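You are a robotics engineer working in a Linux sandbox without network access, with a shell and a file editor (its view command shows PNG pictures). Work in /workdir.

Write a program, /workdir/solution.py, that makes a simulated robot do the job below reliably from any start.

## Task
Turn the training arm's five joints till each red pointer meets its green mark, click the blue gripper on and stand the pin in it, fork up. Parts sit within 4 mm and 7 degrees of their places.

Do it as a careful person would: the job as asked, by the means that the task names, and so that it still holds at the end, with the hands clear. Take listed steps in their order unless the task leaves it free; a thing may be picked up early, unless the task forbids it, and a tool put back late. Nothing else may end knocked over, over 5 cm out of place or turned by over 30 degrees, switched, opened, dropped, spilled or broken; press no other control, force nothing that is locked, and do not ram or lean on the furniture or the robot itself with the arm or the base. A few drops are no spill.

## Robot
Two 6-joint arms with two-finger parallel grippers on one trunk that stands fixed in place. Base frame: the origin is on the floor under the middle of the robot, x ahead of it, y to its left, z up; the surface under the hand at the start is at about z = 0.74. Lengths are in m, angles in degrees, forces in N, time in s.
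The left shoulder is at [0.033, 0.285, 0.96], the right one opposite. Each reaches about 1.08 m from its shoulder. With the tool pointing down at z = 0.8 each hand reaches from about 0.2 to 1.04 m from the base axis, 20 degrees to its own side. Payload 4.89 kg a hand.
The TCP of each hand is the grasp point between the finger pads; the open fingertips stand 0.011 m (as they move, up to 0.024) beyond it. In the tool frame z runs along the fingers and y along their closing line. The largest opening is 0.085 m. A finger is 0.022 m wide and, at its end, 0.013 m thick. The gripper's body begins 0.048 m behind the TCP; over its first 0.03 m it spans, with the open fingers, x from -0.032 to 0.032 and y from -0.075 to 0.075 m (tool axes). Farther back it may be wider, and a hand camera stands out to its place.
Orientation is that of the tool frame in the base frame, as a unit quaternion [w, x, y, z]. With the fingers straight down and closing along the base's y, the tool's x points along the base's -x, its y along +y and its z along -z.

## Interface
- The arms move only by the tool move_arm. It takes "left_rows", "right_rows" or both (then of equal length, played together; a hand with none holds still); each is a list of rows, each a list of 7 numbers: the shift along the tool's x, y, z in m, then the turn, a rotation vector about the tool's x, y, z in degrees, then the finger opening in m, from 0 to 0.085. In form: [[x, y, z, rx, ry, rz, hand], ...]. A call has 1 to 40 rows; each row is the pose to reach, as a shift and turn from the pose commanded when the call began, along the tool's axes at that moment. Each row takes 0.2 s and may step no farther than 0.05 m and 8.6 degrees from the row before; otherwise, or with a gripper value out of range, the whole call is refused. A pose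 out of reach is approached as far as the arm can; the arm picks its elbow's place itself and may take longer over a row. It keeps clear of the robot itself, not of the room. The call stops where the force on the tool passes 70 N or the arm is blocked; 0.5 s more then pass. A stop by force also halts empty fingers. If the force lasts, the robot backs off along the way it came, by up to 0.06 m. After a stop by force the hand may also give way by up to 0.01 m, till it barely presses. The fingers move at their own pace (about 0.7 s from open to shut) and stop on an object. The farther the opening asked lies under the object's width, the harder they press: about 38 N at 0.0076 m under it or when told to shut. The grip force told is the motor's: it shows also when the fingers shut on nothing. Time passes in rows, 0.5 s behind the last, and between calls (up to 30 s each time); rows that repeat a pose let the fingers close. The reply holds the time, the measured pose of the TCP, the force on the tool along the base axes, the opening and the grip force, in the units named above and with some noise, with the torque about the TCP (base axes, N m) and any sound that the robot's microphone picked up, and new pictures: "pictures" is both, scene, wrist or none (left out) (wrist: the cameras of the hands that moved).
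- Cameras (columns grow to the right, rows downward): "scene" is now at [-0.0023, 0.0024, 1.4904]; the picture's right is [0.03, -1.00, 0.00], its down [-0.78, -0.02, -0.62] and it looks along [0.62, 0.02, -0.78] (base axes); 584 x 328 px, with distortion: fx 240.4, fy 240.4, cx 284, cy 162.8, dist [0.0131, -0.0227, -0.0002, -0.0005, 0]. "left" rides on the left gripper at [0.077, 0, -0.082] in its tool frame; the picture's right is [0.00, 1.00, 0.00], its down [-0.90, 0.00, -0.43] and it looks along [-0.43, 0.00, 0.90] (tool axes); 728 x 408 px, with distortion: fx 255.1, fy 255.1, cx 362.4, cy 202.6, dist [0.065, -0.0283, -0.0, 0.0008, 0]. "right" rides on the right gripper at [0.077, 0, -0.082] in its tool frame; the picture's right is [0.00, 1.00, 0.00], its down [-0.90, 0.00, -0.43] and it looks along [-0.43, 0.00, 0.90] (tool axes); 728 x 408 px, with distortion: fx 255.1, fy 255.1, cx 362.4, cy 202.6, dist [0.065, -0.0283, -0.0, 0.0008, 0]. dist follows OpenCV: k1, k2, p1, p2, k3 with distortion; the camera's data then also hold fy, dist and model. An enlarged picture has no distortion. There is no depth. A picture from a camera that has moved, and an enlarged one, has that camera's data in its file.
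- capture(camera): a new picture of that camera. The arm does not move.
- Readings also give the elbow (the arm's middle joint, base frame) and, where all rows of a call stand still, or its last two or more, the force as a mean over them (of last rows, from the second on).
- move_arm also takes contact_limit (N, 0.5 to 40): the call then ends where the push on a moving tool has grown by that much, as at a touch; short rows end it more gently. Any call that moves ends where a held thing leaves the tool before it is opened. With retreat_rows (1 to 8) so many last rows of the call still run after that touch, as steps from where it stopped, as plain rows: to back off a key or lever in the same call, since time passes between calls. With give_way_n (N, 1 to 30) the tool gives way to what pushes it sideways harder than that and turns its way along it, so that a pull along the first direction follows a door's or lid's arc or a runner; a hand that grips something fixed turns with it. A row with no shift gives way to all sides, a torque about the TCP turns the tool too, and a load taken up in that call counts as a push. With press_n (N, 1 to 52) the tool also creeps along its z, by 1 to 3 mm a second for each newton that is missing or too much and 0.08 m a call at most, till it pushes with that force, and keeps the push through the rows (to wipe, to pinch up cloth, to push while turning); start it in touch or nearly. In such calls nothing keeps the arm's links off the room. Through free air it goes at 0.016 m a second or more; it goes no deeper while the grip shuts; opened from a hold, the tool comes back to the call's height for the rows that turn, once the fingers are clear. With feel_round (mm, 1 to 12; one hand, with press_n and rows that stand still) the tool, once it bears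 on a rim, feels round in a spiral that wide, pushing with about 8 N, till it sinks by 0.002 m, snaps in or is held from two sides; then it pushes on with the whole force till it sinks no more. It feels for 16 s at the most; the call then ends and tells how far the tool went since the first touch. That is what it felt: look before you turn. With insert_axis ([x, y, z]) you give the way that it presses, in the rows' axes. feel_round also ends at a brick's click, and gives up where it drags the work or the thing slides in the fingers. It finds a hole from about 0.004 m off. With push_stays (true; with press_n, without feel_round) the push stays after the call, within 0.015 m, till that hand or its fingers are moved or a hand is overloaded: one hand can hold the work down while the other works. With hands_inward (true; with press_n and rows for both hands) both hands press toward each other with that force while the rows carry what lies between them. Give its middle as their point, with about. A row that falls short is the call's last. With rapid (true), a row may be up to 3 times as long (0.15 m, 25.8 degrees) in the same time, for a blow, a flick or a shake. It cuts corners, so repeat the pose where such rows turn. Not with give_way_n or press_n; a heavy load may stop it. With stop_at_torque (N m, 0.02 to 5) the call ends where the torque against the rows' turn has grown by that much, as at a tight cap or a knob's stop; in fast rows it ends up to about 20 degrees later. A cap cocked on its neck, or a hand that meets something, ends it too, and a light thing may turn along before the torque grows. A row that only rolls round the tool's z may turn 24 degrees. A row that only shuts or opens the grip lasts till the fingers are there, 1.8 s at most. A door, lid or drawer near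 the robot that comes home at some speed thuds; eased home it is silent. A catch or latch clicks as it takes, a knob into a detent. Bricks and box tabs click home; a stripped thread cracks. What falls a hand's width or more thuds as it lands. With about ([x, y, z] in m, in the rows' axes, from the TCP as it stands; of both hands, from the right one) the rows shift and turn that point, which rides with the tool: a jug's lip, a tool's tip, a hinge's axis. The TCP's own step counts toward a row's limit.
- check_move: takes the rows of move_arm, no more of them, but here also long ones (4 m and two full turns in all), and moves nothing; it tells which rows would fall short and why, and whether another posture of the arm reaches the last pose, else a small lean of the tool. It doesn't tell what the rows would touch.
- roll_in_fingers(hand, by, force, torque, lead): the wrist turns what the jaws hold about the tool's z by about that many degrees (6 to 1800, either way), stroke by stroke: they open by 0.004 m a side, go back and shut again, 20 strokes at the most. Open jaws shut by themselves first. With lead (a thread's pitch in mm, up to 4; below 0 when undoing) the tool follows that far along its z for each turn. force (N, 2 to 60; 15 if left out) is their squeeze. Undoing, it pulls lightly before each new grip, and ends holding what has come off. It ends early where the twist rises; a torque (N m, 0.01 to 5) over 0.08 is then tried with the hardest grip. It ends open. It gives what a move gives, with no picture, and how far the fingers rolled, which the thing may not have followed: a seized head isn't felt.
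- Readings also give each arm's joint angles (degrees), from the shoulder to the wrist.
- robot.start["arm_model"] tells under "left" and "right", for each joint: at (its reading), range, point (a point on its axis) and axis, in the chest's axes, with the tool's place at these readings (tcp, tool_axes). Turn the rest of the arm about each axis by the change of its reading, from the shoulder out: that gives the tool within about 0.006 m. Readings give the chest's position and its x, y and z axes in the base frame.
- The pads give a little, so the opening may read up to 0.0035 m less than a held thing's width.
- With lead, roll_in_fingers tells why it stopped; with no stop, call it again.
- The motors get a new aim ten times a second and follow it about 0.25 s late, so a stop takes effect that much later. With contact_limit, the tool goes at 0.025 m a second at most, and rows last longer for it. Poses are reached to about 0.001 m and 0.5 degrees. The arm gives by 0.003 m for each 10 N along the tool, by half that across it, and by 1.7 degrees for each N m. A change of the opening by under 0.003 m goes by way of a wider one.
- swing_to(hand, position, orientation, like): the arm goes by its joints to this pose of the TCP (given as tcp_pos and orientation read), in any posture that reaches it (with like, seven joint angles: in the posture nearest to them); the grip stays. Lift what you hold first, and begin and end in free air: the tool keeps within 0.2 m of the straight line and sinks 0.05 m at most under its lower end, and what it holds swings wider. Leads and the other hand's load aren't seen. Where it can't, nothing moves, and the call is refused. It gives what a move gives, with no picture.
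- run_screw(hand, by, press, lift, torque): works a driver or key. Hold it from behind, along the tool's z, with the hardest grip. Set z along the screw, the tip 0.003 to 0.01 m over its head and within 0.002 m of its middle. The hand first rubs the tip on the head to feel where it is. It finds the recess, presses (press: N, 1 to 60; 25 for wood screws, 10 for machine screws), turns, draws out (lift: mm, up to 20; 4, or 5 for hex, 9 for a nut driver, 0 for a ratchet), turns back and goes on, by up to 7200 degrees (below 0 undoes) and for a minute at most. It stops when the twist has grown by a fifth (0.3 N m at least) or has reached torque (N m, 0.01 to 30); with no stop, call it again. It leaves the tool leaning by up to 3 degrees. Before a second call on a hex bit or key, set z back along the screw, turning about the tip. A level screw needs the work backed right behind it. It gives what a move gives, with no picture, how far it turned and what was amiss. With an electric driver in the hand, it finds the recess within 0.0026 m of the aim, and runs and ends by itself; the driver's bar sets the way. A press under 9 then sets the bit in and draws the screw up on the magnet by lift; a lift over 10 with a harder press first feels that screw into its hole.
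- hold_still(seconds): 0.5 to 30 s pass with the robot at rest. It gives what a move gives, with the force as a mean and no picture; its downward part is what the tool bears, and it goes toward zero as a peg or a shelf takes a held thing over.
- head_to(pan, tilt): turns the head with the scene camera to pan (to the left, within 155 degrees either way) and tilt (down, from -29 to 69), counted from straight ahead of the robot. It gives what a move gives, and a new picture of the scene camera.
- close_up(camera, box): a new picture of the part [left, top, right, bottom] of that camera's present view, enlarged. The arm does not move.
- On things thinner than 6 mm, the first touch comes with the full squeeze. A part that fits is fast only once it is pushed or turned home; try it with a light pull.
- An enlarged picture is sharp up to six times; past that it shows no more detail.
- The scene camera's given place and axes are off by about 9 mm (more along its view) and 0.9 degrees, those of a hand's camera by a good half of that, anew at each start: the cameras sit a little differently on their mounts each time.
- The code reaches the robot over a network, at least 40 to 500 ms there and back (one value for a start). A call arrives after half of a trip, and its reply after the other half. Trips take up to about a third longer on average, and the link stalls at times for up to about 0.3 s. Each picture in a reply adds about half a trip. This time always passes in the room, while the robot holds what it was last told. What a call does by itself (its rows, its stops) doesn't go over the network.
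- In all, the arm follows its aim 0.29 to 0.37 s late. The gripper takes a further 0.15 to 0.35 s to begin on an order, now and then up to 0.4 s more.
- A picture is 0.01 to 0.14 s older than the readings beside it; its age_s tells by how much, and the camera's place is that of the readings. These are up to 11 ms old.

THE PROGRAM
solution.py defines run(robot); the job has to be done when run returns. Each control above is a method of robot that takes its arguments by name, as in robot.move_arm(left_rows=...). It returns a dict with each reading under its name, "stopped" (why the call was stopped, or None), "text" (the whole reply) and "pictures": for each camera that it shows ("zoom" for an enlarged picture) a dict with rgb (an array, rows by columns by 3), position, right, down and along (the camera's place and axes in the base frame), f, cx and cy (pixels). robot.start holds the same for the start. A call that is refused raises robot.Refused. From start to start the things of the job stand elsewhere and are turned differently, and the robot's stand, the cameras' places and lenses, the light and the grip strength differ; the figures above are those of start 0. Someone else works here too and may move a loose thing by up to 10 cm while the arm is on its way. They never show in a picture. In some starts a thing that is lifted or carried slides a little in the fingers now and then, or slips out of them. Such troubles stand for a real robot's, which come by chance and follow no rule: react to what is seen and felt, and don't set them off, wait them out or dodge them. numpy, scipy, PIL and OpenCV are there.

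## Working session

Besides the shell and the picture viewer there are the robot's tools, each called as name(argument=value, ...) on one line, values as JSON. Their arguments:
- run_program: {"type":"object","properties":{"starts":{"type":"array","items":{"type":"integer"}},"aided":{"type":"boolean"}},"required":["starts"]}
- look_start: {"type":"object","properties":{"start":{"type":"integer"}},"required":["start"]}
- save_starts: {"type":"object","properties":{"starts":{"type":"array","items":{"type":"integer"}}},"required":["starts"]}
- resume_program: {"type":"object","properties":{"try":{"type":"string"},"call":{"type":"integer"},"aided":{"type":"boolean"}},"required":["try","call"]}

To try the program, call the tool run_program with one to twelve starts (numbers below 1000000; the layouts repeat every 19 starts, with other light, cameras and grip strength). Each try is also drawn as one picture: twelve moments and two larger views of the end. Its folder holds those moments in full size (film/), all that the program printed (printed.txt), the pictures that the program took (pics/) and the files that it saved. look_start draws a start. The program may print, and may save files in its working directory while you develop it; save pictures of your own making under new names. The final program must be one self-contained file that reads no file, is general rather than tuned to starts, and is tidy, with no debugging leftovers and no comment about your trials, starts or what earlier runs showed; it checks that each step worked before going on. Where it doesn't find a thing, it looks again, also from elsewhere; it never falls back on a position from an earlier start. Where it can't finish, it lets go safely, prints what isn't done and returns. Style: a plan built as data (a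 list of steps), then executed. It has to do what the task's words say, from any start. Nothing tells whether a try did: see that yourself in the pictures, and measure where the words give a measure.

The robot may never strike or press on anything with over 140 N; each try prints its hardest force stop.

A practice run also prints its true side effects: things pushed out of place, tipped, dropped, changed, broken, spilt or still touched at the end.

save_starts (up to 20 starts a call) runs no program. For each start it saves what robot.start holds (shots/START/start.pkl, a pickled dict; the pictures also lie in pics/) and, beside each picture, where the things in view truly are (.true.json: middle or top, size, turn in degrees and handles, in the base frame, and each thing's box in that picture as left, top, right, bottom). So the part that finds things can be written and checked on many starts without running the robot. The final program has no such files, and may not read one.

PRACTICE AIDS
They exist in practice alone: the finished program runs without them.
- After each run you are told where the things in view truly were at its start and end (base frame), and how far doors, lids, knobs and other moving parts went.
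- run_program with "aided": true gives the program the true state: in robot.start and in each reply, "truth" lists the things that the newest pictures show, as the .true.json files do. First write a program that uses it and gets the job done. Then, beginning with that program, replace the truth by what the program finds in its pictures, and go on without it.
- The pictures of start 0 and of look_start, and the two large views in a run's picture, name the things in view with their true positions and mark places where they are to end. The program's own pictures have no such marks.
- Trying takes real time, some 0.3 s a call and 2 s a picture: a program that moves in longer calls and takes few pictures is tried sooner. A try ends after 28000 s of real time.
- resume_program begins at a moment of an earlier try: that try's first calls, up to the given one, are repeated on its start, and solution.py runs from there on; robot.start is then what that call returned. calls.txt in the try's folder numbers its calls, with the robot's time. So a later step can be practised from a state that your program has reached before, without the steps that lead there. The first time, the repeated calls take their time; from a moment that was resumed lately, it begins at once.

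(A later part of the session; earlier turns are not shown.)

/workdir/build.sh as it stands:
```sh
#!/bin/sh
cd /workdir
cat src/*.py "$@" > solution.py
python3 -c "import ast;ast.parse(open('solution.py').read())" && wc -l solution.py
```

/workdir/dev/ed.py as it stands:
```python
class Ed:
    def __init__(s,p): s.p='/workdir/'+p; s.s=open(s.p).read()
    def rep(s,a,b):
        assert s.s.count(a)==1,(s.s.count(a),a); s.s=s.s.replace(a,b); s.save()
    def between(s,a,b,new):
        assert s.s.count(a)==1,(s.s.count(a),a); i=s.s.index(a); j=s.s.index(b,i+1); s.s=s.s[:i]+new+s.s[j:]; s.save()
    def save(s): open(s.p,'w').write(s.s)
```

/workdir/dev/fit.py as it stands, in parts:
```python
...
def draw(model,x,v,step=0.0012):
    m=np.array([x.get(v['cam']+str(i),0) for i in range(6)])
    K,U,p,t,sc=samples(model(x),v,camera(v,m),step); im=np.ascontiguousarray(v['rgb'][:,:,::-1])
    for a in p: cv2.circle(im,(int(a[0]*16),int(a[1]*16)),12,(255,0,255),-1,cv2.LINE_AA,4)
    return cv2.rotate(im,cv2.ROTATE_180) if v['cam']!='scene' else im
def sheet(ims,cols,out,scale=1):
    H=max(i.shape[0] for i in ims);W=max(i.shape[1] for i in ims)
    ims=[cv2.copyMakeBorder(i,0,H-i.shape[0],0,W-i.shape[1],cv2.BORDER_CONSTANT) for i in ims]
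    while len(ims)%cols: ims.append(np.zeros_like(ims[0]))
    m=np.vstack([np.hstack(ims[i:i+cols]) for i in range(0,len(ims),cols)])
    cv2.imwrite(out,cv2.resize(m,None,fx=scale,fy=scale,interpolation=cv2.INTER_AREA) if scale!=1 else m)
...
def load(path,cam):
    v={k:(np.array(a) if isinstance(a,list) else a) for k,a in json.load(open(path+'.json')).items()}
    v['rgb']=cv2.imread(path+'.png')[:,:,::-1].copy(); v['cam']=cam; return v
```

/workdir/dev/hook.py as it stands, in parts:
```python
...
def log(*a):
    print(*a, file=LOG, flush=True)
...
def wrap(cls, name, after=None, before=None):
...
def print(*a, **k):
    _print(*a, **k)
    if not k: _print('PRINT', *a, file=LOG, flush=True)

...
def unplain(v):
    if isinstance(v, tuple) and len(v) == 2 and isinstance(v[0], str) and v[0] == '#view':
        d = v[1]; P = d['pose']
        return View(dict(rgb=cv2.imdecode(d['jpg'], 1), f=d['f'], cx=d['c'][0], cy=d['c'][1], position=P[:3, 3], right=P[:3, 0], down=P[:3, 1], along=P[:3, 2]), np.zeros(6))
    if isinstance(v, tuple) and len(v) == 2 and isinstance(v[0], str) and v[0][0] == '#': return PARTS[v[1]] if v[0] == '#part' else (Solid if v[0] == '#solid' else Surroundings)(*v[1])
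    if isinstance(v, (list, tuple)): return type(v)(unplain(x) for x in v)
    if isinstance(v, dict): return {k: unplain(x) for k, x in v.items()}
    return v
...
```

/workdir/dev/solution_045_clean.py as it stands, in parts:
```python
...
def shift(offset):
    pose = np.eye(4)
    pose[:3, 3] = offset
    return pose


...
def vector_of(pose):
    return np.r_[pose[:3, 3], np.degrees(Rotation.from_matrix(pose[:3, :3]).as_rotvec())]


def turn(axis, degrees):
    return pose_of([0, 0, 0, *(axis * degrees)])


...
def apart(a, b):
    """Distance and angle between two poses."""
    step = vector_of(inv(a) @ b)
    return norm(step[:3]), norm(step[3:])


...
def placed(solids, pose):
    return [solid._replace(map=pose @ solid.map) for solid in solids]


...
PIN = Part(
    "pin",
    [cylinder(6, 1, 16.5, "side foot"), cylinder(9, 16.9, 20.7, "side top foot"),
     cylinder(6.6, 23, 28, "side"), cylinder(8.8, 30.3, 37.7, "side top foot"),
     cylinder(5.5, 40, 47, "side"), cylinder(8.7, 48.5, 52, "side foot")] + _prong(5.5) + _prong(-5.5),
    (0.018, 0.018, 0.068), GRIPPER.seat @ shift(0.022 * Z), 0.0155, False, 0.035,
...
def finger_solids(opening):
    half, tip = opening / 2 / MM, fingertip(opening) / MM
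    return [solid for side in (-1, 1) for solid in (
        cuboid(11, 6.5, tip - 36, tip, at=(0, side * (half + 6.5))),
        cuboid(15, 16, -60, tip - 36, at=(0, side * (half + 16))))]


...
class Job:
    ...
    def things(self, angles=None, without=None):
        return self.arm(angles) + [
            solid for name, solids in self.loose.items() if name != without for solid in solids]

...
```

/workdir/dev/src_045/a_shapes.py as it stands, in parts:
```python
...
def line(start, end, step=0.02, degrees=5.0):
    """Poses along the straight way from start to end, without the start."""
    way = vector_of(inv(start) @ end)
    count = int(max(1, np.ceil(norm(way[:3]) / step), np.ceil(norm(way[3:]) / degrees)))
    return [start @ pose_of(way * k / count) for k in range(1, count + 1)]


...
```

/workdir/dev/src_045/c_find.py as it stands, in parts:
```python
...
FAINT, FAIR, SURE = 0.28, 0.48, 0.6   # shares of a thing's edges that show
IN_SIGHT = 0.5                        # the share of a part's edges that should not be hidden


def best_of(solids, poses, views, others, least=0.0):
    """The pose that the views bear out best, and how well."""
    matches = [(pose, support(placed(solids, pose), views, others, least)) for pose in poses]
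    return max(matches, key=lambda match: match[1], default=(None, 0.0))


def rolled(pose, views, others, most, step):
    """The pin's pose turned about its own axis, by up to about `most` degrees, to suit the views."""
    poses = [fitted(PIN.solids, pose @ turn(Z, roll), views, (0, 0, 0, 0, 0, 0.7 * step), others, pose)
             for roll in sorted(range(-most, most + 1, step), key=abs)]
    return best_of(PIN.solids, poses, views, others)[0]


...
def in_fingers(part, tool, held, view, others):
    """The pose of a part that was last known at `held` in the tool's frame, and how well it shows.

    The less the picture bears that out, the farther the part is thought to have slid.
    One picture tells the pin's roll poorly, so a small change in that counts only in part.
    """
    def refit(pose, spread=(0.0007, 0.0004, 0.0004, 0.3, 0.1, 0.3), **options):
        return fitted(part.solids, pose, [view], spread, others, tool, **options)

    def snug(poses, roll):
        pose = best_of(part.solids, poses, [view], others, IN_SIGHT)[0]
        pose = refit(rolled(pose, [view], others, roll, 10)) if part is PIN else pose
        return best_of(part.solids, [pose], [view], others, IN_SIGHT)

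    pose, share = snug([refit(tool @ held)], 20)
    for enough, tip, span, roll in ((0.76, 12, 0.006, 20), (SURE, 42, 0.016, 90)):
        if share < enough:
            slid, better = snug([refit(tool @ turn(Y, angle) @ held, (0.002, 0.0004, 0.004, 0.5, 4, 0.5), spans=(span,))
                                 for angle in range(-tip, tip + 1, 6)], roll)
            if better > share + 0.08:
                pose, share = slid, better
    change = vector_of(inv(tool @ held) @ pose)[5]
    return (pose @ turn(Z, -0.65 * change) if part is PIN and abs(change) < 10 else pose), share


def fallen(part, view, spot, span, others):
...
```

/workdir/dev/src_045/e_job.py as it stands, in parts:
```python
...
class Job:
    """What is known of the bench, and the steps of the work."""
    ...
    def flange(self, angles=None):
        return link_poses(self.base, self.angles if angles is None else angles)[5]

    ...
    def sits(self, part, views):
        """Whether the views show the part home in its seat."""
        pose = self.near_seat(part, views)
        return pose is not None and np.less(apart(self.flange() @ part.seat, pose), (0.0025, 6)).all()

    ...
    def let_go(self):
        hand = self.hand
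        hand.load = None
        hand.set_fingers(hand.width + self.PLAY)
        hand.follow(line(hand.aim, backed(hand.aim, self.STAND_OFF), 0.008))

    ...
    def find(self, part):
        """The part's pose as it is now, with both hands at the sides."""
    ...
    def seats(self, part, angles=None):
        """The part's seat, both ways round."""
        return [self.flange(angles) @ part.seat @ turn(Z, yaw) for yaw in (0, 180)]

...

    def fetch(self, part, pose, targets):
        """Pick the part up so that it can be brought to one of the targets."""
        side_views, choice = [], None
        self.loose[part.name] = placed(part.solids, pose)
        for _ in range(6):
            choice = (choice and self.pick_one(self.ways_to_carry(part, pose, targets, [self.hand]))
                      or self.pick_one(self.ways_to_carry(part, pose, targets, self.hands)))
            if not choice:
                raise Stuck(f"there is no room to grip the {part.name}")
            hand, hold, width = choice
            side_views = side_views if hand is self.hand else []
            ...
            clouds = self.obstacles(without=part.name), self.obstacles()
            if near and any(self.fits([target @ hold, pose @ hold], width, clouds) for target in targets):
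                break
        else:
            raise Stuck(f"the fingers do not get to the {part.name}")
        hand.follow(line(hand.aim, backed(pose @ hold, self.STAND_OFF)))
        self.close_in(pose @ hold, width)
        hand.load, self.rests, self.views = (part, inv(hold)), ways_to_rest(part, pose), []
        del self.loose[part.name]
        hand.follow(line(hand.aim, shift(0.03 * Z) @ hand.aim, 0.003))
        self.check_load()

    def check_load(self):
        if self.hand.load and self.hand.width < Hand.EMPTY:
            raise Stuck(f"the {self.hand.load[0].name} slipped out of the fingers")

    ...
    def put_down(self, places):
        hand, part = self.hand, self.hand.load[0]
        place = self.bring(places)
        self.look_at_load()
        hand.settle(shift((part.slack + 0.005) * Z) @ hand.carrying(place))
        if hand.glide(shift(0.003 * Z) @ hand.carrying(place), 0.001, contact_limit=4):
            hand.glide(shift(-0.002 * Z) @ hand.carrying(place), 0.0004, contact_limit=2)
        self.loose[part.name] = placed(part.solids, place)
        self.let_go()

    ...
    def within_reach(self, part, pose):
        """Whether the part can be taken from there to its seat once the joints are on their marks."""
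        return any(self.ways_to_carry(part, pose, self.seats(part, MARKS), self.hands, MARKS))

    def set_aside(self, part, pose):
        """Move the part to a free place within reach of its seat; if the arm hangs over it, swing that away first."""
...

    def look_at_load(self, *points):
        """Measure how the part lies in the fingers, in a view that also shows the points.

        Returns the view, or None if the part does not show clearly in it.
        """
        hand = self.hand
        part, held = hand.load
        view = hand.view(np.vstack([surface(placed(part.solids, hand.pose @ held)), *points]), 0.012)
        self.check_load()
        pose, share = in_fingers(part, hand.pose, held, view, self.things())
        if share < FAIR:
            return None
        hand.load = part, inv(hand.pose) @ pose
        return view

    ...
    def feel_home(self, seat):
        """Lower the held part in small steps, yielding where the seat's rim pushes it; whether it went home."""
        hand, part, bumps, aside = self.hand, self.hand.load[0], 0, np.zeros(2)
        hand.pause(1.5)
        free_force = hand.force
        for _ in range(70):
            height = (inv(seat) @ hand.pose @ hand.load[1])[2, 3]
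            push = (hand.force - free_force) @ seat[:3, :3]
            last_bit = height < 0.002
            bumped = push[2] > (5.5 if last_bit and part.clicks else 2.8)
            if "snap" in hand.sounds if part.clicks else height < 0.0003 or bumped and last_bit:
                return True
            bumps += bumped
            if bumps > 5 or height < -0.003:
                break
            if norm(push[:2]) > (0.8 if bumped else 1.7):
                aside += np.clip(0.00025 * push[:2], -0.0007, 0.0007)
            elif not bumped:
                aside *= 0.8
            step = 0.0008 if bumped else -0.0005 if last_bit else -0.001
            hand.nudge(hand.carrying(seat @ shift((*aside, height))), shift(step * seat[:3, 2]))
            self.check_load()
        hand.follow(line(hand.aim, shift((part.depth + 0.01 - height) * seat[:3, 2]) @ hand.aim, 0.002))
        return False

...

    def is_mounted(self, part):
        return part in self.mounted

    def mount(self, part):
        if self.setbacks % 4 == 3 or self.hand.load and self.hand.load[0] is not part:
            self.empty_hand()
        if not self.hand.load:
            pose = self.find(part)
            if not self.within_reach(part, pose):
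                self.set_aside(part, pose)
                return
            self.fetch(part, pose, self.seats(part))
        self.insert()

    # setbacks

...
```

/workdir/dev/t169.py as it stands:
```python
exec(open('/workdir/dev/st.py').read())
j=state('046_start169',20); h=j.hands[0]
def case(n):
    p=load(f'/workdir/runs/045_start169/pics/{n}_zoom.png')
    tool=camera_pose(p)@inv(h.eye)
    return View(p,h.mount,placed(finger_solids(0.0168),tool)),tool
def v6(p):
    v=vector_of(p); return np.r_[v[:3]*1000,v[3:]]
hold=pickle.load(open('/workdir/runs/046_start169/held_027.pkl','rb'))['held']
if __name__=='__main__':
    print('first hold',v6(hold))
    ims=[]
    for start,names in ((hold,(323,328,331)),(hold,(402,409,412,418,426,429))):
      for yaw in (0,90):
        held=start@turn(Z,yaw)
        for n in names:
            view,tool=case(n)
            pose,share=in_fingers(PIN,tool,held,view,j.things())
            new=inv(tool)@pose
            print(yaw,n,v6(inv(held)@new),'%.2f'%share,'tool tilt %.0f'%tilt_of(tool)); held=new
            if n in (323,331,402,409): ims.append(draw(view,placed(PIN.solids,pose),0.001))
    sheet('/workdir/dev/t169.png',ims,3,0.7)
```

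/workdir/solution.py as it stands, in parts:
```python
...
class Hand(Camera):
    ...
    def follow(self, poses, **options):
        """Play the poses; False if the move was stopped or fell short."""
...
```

View /workdir/dev/t169.png

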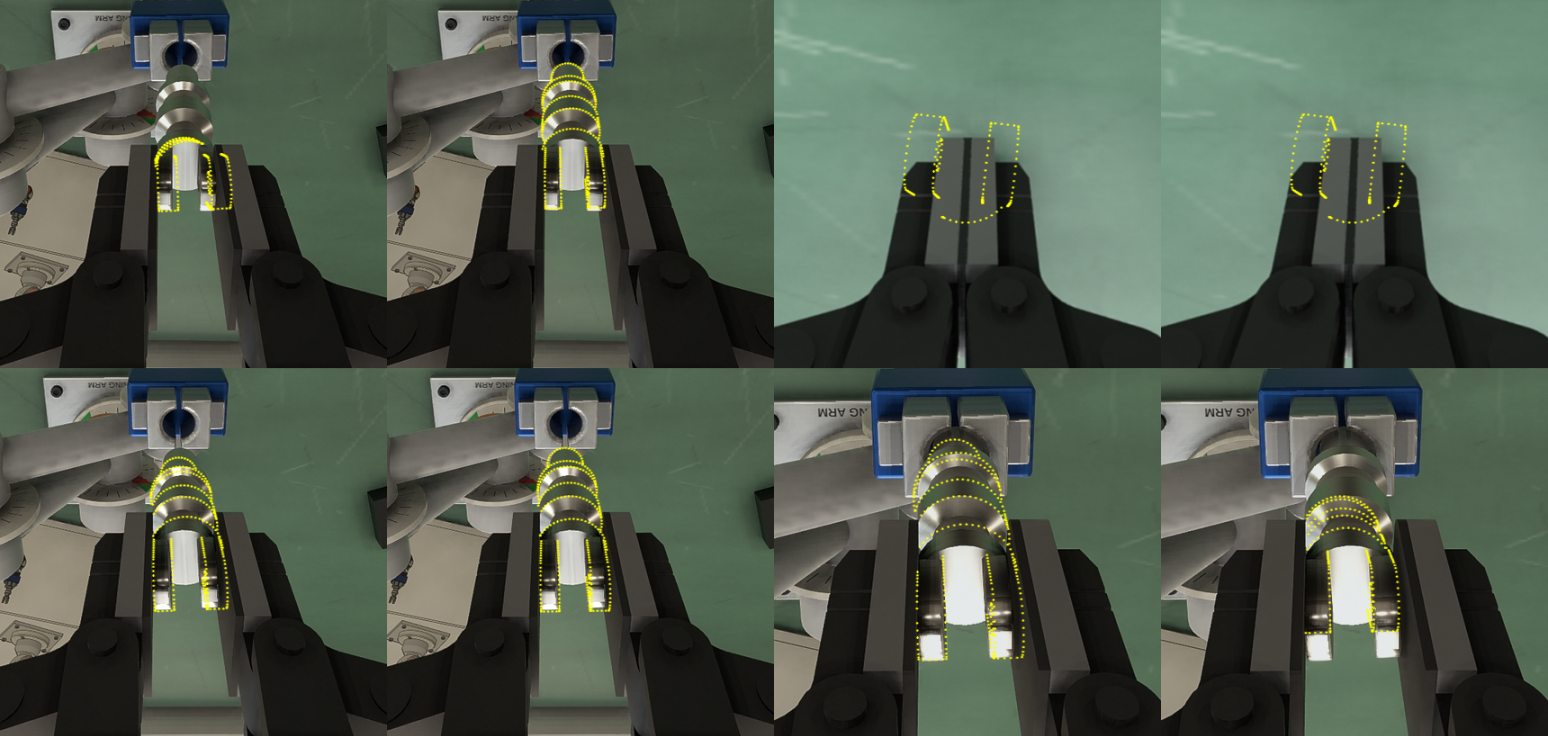

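```bash
cd /workdir && export OMP_NUM_THREADS=1 && python - <<'EOF'
exec(open('/workdir/dev/ed.py').read())
e=Ed('src/c_find.py')
e.rep('''IN_SIGHT = 0.5                        # the share of a part's edges that should not be hidden
''','''IN_SIGHT, IN_HAND = 0.5, 0.7          # the share of a lying and of a held part's edges that should not be hidden
''')
s=open('src/c_find.py').read()
a=s.index('    def snug(poses, roll):'); b=s.index('    change = vector_of(inv(tool @ held) @ pose)[5]')
s=s[:a]+'''    def snug(poses, roll):
        pose = best_of(part.solids, poses, [view], others, IN_HAND)[0]
        pose = refit(rolled(pose, [view], others, roll, 10)) if part is PIN else pose
        return best_of(part.solids, [pose], [view], others, IN_HAND)

    pose, share = snug([refit(tool @ held)], 20)
    downward = -tool[2, :3] * (1, 0, 1)
    for enough, drop_step, tip, span, roll in ((0.76, 0.005, 12, 0.004, 20), (SURE, 0.012, 42, 0.016, 90)):
        if share < enough:
            guesses = [tool @ shift(drop * downward) @ turn(Y, angle) @ held
                       for drop in np.arange(0, part.slack + 0.005, drop_step) for angle in range(-tip, tip + 1, 6)]
            slid, better = snug([refit(guess, (0.002, 0.0004, 0.004, 0.5, 4, 0.5), spans=(span,))
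                                 for guess in guesses], roll)
            if better > share + 0.08:
                pose, share = slid, better
'''+s[b:]
open('src/c_find.py','w').write(s)
EOF
grep -n "IN_HAND" src/c_find.py | head -3
cat > dev/tslid3.py <<'EOF'
exec(open('/workdir/dev/t169.py').read().split("if __name__")[0])
import time
from multiprocessing import Pool
R=pickle.load(open('/workdir/dev/tslid.pkl','rb'))
def get(f):
    if isinstance(f,int):
        view,tool=case(f); return PIN,tool,hold,view,j.things()
    d=unplain(pickle.load(open(f,'rb'))); v=d['view']; v.cover=placed(finger_solids(d['width']),d['tool'])
    return d['part'],d['tool'],d['held'],v,d['others']
def one(r):
    t=time.process_time(); p,s=in_fingers(*get(r[0])); return p,s,time.process_time()-t
with Pool(3) as P: N=P.map(one,R,4)
print('cpu',np.percentile([n[2] for n in N],[50,90,100]))
ims=[]
for (f,name,p0,s0,*_),(p1,s1,t) in zip(R,N):
    if apart(p0,p1)[0]>0.0007 or apart(p0,p1)[1]>1 or s1<0.66:
        a=get(f); e=inv(a[1]@a[2]); print(str(f)[-26:],name[:3],v6(e@p0).round(1),'%.2f'%s0,'->',v6(e@p1).round(1),'%.2f'%s1)
        ims.append(draw(a[3],placed(a[0].solids,p1),0.001)[:,150:580])
sheet('/workdir/dev/t169.png',ims[:12],4,0.8)
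EOF
time timeout 500 python dev/tslid3.py
```

```text
85:IN_SIGHT, IN_HAND = 0.5, 0.7          # the share of a lying and of a held part's edges that should not be hidden
137:        pose = best_of(part.solids, poses, [view], others, IN_HAND)[0]
139:        return best_of(part.solids, [pose], [view], others, IN_HAND)
cpu [0.252 1.444 5.173]
402 pin [  0.  -21.6  -6.4 -32.2   0.6   2.1] 0.64 -> [  0.2  -2.6 -35.2   1.1  -0.3   1. ] 0.76
s/027_start44/held_004.pkl blu [ 0.1 -0.6 -2.8 -0.1 -0.8  0.2] 0.89 -> [ 0.3 -0.6 -3.8 -0.2  0.1  0.2] 0.89
s/029_start14/held_105.pkl pin [  1.7 -14.   24.2 -45.1  -5.2   0.2] 0.24 -> [  1.7 -14.   24.2 -45.1  -5.2   0.2] 0.17
ns/029_start4/held_042.pkl blu [ 0.1 -0.1 -1.4  1.4 -0.1  0. ] 0.88 -> [ 0.1 -0.9 -0.9 -2.2 -0.1 -0. ] 0.87
ns/029_start4/held_043.pkl blu [ 0.3  0.  -0.1 -0.  -0.   0. ] 0.82 -> [ 0.5 -0.9  0.4 -3.6 -0.3  0.1] 0.87
s/030_start58/held_028.pkl pin [ 0.3  2.6 -5.2  1.1 -0.1  2.4] 0.79 -> [  0.4  -0.1 -11.2   2.3  -0.1   3.1] 0.80
s/030_start69/held_033.pkl pin [ 0.7 -0.8  1.4  0.4  0.3  0.8] 0.81 -> [ 0.7 -0.8  1.4  0.4  0.3 -0.2] 0.78
s/030_start73/held_025.pkl blu [-1.1 -0.3 -5.2 -0.2  1.   0.1] 0.90 -> [-1.  -0.4 -6.3 -0.3  3.3  0.1] 0.92
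031_start1017/held_043.pkl pin [-0.   2.6  0.3  2.  -0.5  0.9] 0.79 -> [-0.5  0.   0.3 -0.  -0.1  1. ] 0.71
031_start1017/held_044.pkl pin [-0.1  0.2  0.  -0.  -0.1 -0.3] 0.71 -> [ 1.1  4.1  0.1  1.9 -0.7 -0.1] 0.80
031_start1023/held_056.pkl pin [ -0.2   0.    0.4  -0.   -0.1 -17.8] 0.63 -> [ -0.2   0.    0.4  -0.   -0.1 -17.8] 0.63
032_start1009/held_050.pkl blu [ 0.  -4.2  0.4  0.5 -0.  -0. ] 0.88 -> [-0.  -9.3  2.1 -9.9  0.1  0. ] 0.91
033_start1009/held_028.pkl pin [-0.2  1.2 -5.6  0.1 -0.   2.1] 0.79 -> [-0.3 -0.2 -8.6  0.7 -0.1  2. ] 0.82
/034_start100/held_018.pkl blu [ -0.5  -1.4 -15.8  -0.4   0.   -0. ] 0.81 -> [ -0.6  -0.9 -16.1   1.1   0.1   0. ] 0.84
/034_start111/held_029.pkl pin [-0.2  0.1 -0.   0.   0.1 -1.3] 0.75 -> [-0.2  0.1 -1.2  1.6  0.2 -0.3] 0.84
/042_start127/held_030.pkl pin [-0.5 -0.5  1.7  0.9 -0.1  0.2] 0.86 -> [-0.5 -1.7 -0.3  1.  -0.1  1. ] 0.79
/042_start143/held_018.pkl blu [ 0.8  0.4 -3.2  0.2  1.3  0.2] 0.87 -> [ 0.6  0.4 -2.9  0.2  2.5  0.2] 0.87
044_start1060/held_082.pkl pin [-0.7  3.   1.2  3.8  0.9  0.8] 0.82 -> [-0.9  4.8 -2.2  3.1  0.6 -0.1] 0.82
/046_start169/held_027.pkl pin [ -0.4  -2.  -12.   -7.3   0.2   2.4] 0.56 -> [ -0.3  -0.8 -17.3  -1.8  -0.1  -1.1] 0.72
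/046_start169/held_028.pkl pin [-0.5  0.5 -0.1  0.   0.  -2.4] 0.56 -> [-0.4  1.7 -3.6  3.7 -0.1 -0.1] 0.69
/046_start169/held_029.pkl pin [-0.1 -0.  -0.1 -0.  -0.   0.9] 0.56 -> [  0.2  -7.4 -15.   -6.2  -0.2   1.1] 0.64
/046_start169/held_030.pkl pin [ 0.1 -0.2 -0.  -0.  -0.   0.6] 0.66 -> [ 0.1 -0.2 -0.  -0.  -0.   0.6] 0.63
real	1m35.297s
user	3m3.176s
sys	0m0.968s
```

View /workdir/dev/t169.png

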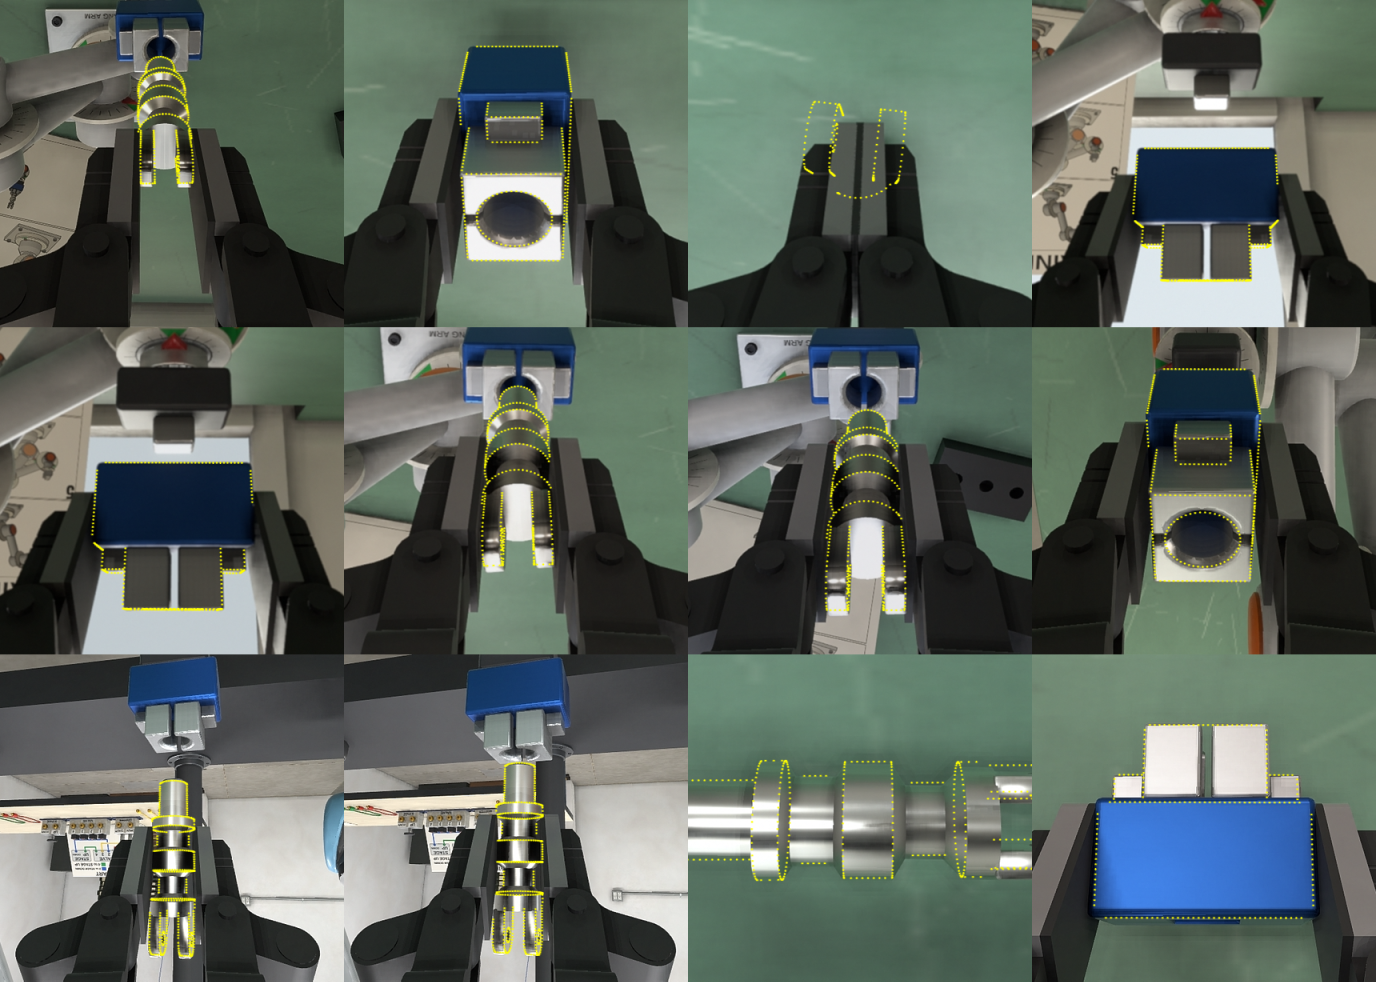

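```bash
cd /workdir && export OMP_NUM_THREADS=1 && python - <<'EOF'
exec(open('/workdir/dev/ed.py').read())
e=Ed('src/c_find.py')
e.rep('IN_SIGHT, IN_HAND = 0.5, 0.7          #','IN_SIGHT, IN_HAND = 0.5, 0.65         #')
e.rep('''    for enough, drop_step, tip, span, roll in ((0.76, 0.005, 12, 0.004, 20), (SURE, 0.012, 42, 0.016, 90)):
''','''    searches = (0.76, 1, 12, 0.006, 20), (0.72, 5, 12, 0.006, 20), (SURE, 4, 42, 0.016, 90)
    for enough, drops, tip, span, roll in searches:
''')
e.rep('np.arange(0, part.slack + 0.005, drop_step)','np.linspace(0, part.slack, drops)')
EOF
sed -n 126,156p src/c_find.py; time timeout 500 python dev/tslid3.py
```

```text
def in_fingers(part, tool, held, view, others):
    """The pose of a part that was last known at `held` in the tool's frame, and how well it shows.

    The less the picture bears that out, the farther the part is thought to have slid.
    One picture tells the pin's roll poorly, so a small change in that counts only in part.
    """
    def refit(pose, spread=(0.0007, 0.0004, 0.0004, 0.3, 0.1, 0.3), **options):
        return fitted(part.solids, pose, [view], spread, others, tool, **options)

    def snug(poses, roll):
        pose = best_of(part.solids, poses, [view], others, IN_HAND)[0]
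        pose = refit(rolled(pose, [view], others, roll, 10)) if part is PIN else pose
        return best_of(part.solids, [pose], [view], others, IN_HAND)

    pose, share = snug([refit(tool @ held)], 20)
    downward = -tool[2, :3] * (1, 0, 1)
    searches = (0.76, 1, 12, 0.006, 20), (0.72, 5, 12, 0.006, 20), (SURE, 4, 42, 0.016, 90)
    for enough, drops, tip, span, roll in searches:
        if share < enough:
            guesses = [tool @ shift(drop * downward) @ turn(Y, angle) @ held
                       for drop in np.linspace(0, part.slack, drops) for angle in range(-tip, tip + 1, 6)]
            slid, better = snug([refit(guess, (0.002, 0.0004, 0.004, 0.5, 4, 0.5), spans=(span,))
                                 for guess in guesses], roll)
            if better > share + 0.08:
                pose, share = slid, better
    change = vector_of(inv(tool @ held) @ pose)[5]
    return (pose @ turn(Z, -0.65 * change) if part is PIN and abs(change) < 10 else pose), share


def fallen(part, view, spot, span, others):
cpu [0.257 0.379 5.658]
402 pin [  0.  -21.6  -6.4 -32.2   0.6   2.1] 0.64 -> [  0.4  -2.4 -34.7   1.1  -0.3   1.8] 0.70
s/029_start14/held_105.pkl pin [  1.7 -14.   24.2 -45.1  -5.2   0.2] 0.24 -> [  1.7 -14.   24.2 -45.1  -5.2   0.2] 0.19
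ns/029_start4/held_042.pkl blu [ 0.1 -0.1 -1.4  1.4 -0.1  0. ] 0.88 -> [ 0.1 -1.1 -1.  -1.8 -0.2  0. ] 0.86
031_start1023/held_056.pkl pin [ -0.2   0.    0.4  -0.   -0.1 -17.8] 0.63 -> [ -0.2   0.    0.4  -0.   -0.1 -17.8] 0.63
/034_start100/held_018.pkl blu [ -0.5  -1.4 -15.8  -0.4   0.   -0. ] 0.81 -> [ -0.6  -0.9 -16.1   1.1   0.1   0. ] 0.84
/046_start169/held_027.pkl pin [ -0.4  -2.  -12.   -7.3   0.2   2.4] 0.56 -> [ -0.3  -0.5 -16.8  -1.8  -0.1  -1.2] 0.70
/046_start169/held_028.pkl pin [-0.5  0.5 -0.1  0.   0.  -2.4] 0.56 -> [-0.3  1.6 -4.5  4.2 -0.2  0.1] 0.73
/046_start169/held_029.pkl pin [-0.1 -0.  -0.1 -0.  -0.   0.9] 0.56 -> [ 0.3  1.5 -3.6  4.1 -0.3  1.2] 0.74
/046_start169/held_030.pkl pin [ 0.1 -0.2 -0.  -0.  -0.   0.6] 0.66 -> [ 0.4  1.3 -2.9  3.8 -0.2 -0.4] 0.74
real	0m59.248s
user	1m51.784s
sys	0m0.699s
```

```bash
cd /workdir && grep -n "def line" -A8 src/a_shapes.py && python - <<'EOF'
exec(open('/workdir/dev/ed.py').read())
e=Ed('src/e_job.py')
e.rep('''    def fetch(self, part, pose, targets):
        """Pick the part up so that it can be brought to one of the targets."""
''','''    def take_hold(self, part, pose, targets):
        """Grip the part so that it can be brought to one of the targets."""
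''')
e.rep('''        del self.loose[part.name]
        hand.follow(line(hand.aim, shift(0.03 * Z) @ hand.aim, 0.003))
        self.check_load()
''','''        del self.loose[part.name]

    def fetch(self, part, pose, targets):
        self.take_hold(part, pose, targets)
        self.hand.follow(line(self.hand.aim, shift(0.03 * Z) @ self.hand.aim, 0.003))
        self.check_load()
''')
e.rep('''        self.look_at_load()
''','''        self.look_at_load(place[:3, 3])
''')
e.rep('''    def look_at_load(self, *points):
        """Measure how the part lies in the fingers, in a view that also shows the points.
''','''    def look_at_load(self, point):
        """Measure how the part lies in the fingers, in a view that also shows the point.
''')
e.rep('''hand.pose @ held)), *points]), 0.012)''','''hand.pose @ held)), point]), 0.012)''')
e.rep('''        """Lower the held part in small steps, yielding where the seat's rim pushes it; whether it went home."""
''','''        """Lower the held part in small steps, yielding where the seat's rim pushes it.

        Returns whether it went home: with a click, or else by coming to rest on the seat's floor.
        """
''')
e.rep('''part.clicks else height < 0.0003 or bumped and last_bit:''','''part.clicks else bumped and last_bit:''')
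e.rep('''            if bumps > 5 or height < -0.003:''','''            if bumps > 5 or height < (-0.003 if part.clicks else -0.005):''')
e.rep('''    def is_mounted(self, part):
''','''    def twist_pin(self, pose):
        """Turn the pin, which stands in its seat, about its own axis until its fork lies right."""
        self.take_hold(PIN, pose, self.seats(PIN))
        hand = self.hand
        pose = hand.pose @ hand.load[1]
        off = min((vector_of(inv(seat) @ pose)[5] for seat in self.seats(PIN)), key=abs)
        way = [pose @ turn(Z, -angle) @ inv(pose) @ hand.aim for angle in np.linspace(0, off, 3 + int(abs(off) / 3))]
        hand.follow(way + way[-1:] * 2, contact_limit=8)
        self.let_go()
        self.mounted.append(PIN)
        self.unread = 5

    def is_mounted(self, part):
''')
e.rep('''        if not self.hand.load:
            pose = self.find(part)
            if not self.within_reach(part, pose):
                self.set_aside(part, pose)
                return
            self.fetch(part, pose, self.seats(part))
        self.insert()
''','''        if not self.hand.load:
            pose = self.find(part)
            if part is PIN and apart(self.flange() @ PIN.seat, pose)[0] < 0.0025:
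                return self.twist_pin(pose)
            if not self.within_reach(part, pose):
                return self.set_aside(part, pose)
            self.fetch(part, pose, self.seats(part))
        return self.insert()
''')
e.rep('''pose), (0.0025, 6)).all()''','''pose), (0.0025, 5)).all()''')
EOF
cat > dev/twist.py <<'EOF'


# ---- dev: put the pin in turned the first time
_seats = Job.seats
_insert = Job.insert
TWISTED = []
def insert(j):
    if j.hand.load[0] is PIN and PIN not in j.mounted and not TWISTED:
        off = (9, -14, 25, -8)[int(abs(j.hands[0].mount[0]) * 1e6) % 4]
        log('FORCED TWIST', off)
        Job.seats = lambda s, part, angles=None: [p @ turn(Z, off) for p in _seats(s, part, angles)]
        try:
            _insert(j)
            TWISTED.append(1)
        finally:
            Job.seats = _seats
    else:
        _insert(j)
Job.insert = insert
wrap(Job, 'twist_pin', lambda r, j, pose: log('TWISTED from', v6(inv(j.flange() @ PIN.seat) @ pose)))
EOF
./build.sh && awk 'length>120' solution.py | wc -l && ./build.sh dev/hook.py dev/twist.py
```

```text
66:def line(start, end, step=0.02, degrees=5.0):
67-    """Poses along the straight way from start to end, without the start."""
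68-    way = vector_of(inv(start) @ end)
69-    count = int(max(1, np.ceil(norm(way[:3]) / step), np.ceil(norm(way[3:]) / degrees)))
70-    return [start @ pose_of(way * k / count) for k in range(1, count + 1)]
71-
72-
73-def backed(tool, distance):
74-    return tool @ shift(-distance * Z)
1923 solution.py
0
2090 solution.py
```

run_program(starts=[1061,1062,1063,1065], aided=true)

```text
start 1061: the program ran to its end; ended at 693 s after 431 calls; force stops 0; side effects: none; picture: runs/047_start1061/film.png
truly, at the start (base frame, m): sample clevis pin middle [0.566, 0.211, 0.778], turned -42.0 degrees; blue gripper middle [0.371, -0.135, 0.759], turned 110.0 degrees; training arm forearm middle [0.577, 0.078, 0.908], turned to -60.0 degrees (shut -60.0, open 0.0); training arm wrist middle [0.59, 0.146, 0.875], turned to 120.0 degrees (shut 120.0, open 0.0); training arm flange middle [0.617, 0.171, 0.854], turned to 90.0 degrees (shut 90.0, open 0.0); training arm upper link middle [0.547, -0.009, 0.888], turned to 60.0 degrees (shut 60.0, open 0.0); training arm turret middle [0.554, -0.059, 0.807], turned to -45.0 degrees (shut -45.0, open 0.0); black pin block middle [0.566, 0.211, 0.749], turned -66.0 degrees; leaflet middle [0.734, -0.22, 0.873], turned -111.0 degrees
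truly, at the end (base frame, m): sample clevis pin middle [0.435, -0.018, 0.992], turned -90.0 degrees; blue gripper middle [0.435, -0.018, 0.955], turned 91.0 degrees; gold cover disc middle [0.425, 0.65, 0.744], turned -90.0 degrees
truly, parts that move: training arm forearm turns from -60 (shut) to 0 (open) degrees: -60 at the start, -60 to 0.7 on the way, 0.7 at the end; training arm wrist turns from 120 (shut) to 0 (open) degrees: 120 at the start, -0.7 to 120.2 on the way, -0.7 at the end; training arm flange turns from 90 (shut) to 0 (open) degrees: 90 at the start, -0.4 to 90.5 on the way, 0 at the end; training arm upper link turns from 60 (shut) to 0 (open) degrees: 60 at the start, -0.6 to 60.3 on the way, -0.1 at the end; training arm turret turns from -45 (shut) to 0 (open) degrees: -45 at the start, -45 to 1.4 on the way, 0.3 at the end
The pin does not sit in its place.
Done: the pointers are on their marks, the gripper is on and the pin stands in it.

start 1062: the program ran to its end; ended at 626 s after 424 calls; force stops 0; side effects: none; picture: runs/047_start1062/film.png
truly, at the start (base frame, m): sample clevis pin middle [0.572, 0.236, 0.778], turned -47.0 degrees; blue gripper middle [0.433, -0.283, 0.759], turned -52.0 degrees; training arm forearm middle [0.527, 0.078, 0.908], turned to -60.0 degrees (shut -60.0, open 0.0); training arm wrist middle [0.54, 0.146, 0.875], turned to 120.0 degrees (shut 120.0, open 0.0); training arm flange middle [0.567, 0.171, 0.854], turned to 90.0 degrees (shut 90.0, open 0.0); leaflet middle [0.643, -0.291, 0.873], turned -106.0 degrees; training arm upper link middle [0.497, -0.009, 0.888], turned to 60.0 degrees (shut 60.0, open 0.0); training arm turret middle [0.504, -0.059, 0.807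], turned to -45.0 degrees (shut -45.0, open 0.0); black pin block middle [0.572, 0.236, 0.749], turned -71.0 degrees
truly, at the end (base frame, m): sample clevis pin middle [0.385, -0.017, 0.992], turned -89.0 degrees; blue gripper middle [0.385, -0.017, 0.955], turned -89.0 degrees; gold cover disc middle [0.375, 0.65, 0.744], turned -90.0 degrees
truly, parts that move: training arm forearm turns from -60 (shut) to 0 (open) degrees: -60 at the start, -60 to 0.7 on the way, 0.7 at the end; training arm wrist turns from 120 (shut) to 0 (open) degrees: 120 at the start, -0.4 to 120.1 on the way, -0.4 at the end; training arm flange turns from 90 (shut) to 0 (open) degrees: 90 at the start, -0.5 to 90.4 on the way, -0.1 at the end; training arm upper link turns from 60 (shut) to 0 (open) degrees: 60 at the start, -0.5 to 60 on the way, -0.2 at the end; training arm turret turns from -45 (shut) to 0 (open) degrees: -45 at the start, -45.1 to 0.8 on the way, 0.2 at the end
The pin does not sit in its place.
Done: the pointers are on their marks, the gripper is on and the pin stands in it.

start 1063: the program ran to its end; ended at 553 s after 395 calls; force stops 0; side effects: none; picture: runs/047_start1063/film.png
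truly, at the start (base frame, m): sample clevis pin middle [0.508, 0.164, 0.778], turned -93.0 degrees; blue gripper middle [0.519, -0.226, 0.759], turned 125.0 degrees; training arm forearm middle [0.577, 0.028, 0.908], turned to -60.0 degrees (shut -60.0, open 0.0); training arm wrist middle [0.59, 0.096, 0.875], turned to 120.0 degrees (shut 120.0, open 0.0); leaflet middle [0.805, -0.299, 0.873], turned -92.0 degrees; training arm flange middle [0.617, 0.122, 0.854], turned to 90.0 degrees (shut 90.0, open 0.0); training arm upper link middle [0.547, -0.059, 0.888], turned to 60.0 degrees (shut 60.0, open 0.0); black pin block middle [0.508, 0.164, 0.749], turned -117.0 degrees; training arm turret middle [0.554, -0.109, 0.807], turned to -45.0 degrees (shut -45.0, open 0.0)
truly, at the end (base frame, m): sample clevis pin middle [0.435, -0.065, 0.992], turned -90.0 degrees; blue gripper middle [0.435, -0.065, 0.954], turned 90.0 degrees; gold cover disc middle [0.425, 0.6, 0.744], turned -90.0 degrees
truly, parts that move: training arm forearm turns from -60 (shut) to 0 (open) degrees: -60 at the start, -60.1 to 0.8 on the way, 0.8 at the end; training arm wrist turns from 120 (shut) to 0 (open) degrees: 120 at the start, -0.4 to 120.1 on the way, 0.3 at the end; training arm flange turns from 90 (shut) to 0 (open) degrees: 90 at the start, 0 to 90.6 on the way, 0 at the end; training arm upper link turns from 60 (shut) to 0 (open) degrees: 60 at the start, -0.2 to 60.1 on the way, 0 at the end; training arm turret turns from -45 (shut) to 0 (open) degrees: -45 at the start, -45.1 to 1.1 on the way, 0 at the end
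The pin does not sit in its place.
Done: the pointers are on their marks, the gripper is on and the pin stands in it.

start 1065: the program ran to its end; ended at 580 s after 406 calls; force stops 0; side effects: none; picture: runs/047_start1065/film.png
truly, at the start (base frame, m): sample clevis pin middle [0.484, 0.246, 0.778], turned -77.0 degrees; blue gripper middle [0.489, 0.072, 0.759], turned -29.0 degrees; training arm upper link middle [0.547, -0.009, 0.888], turned to 60.0 degrees (shut 60.0, open 0.0); training arm turret middle [0.554, -0.059, 0.807], turned to -45.0 degrees (shut -45.0, open 0.0); leaflet middle [0.75, -0.324, 0.873], turned -100.0 degrees; training arm forearm middle [0.577, 0.078, 0.908], turned to -60.0 degrees (shut -60.0, open 0.0); training arm flange middle [0.617, 0.172, 0.854], turned to 90.0 degrees (shut 90.0, open 0.0); training arm wrist middle [0.59, 0.146, 0.875], turned to 120.0 degrees (shut 120.0, open 0.0); black pin block middle [0.484, 0.246, 0.749], turned -101.0 degrees
truly, at the end (base frame, m): sample clevis pin middle [0.435, -0.015, 0.992], turned -85.0 degrees; blue gripper middle [0.435, -0.016, 0.955], turned 90.0 degrees; gold cover disc middle [0.425, 0.65, 0.744], turned -90.0 degrees
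truly, parts that move: training arm upper link turns from 60 (shut) to 0 (open) degrees: 60 at the start, -0.7 to 60.2 on the way, -0.2 at the end; training arm turret turns from -45 (shut) to 0 (open) degrees: -45 at the start, -45 to 1.2 on the way, -0.1 at the end; training arm forearm turns from -60 (shut) to 0 (open) degrees: -60 at the start, -60 to 0.8 on the way, 0.8 at the end; training arm flange turns from 90 (shut) to 0 (open) degrees: 90 at the start, 0 to 90.7 on the way, 0 at the end; training arm wrist turns from 120 (shut) to 0 (open) degrees: 120 at the start, -0.1 to 120.2 on the way, 0.1 at the end
The pin does not sit in its place.
Done: the pointers are on their marks, the gripper is on and the pin stands in it.
```

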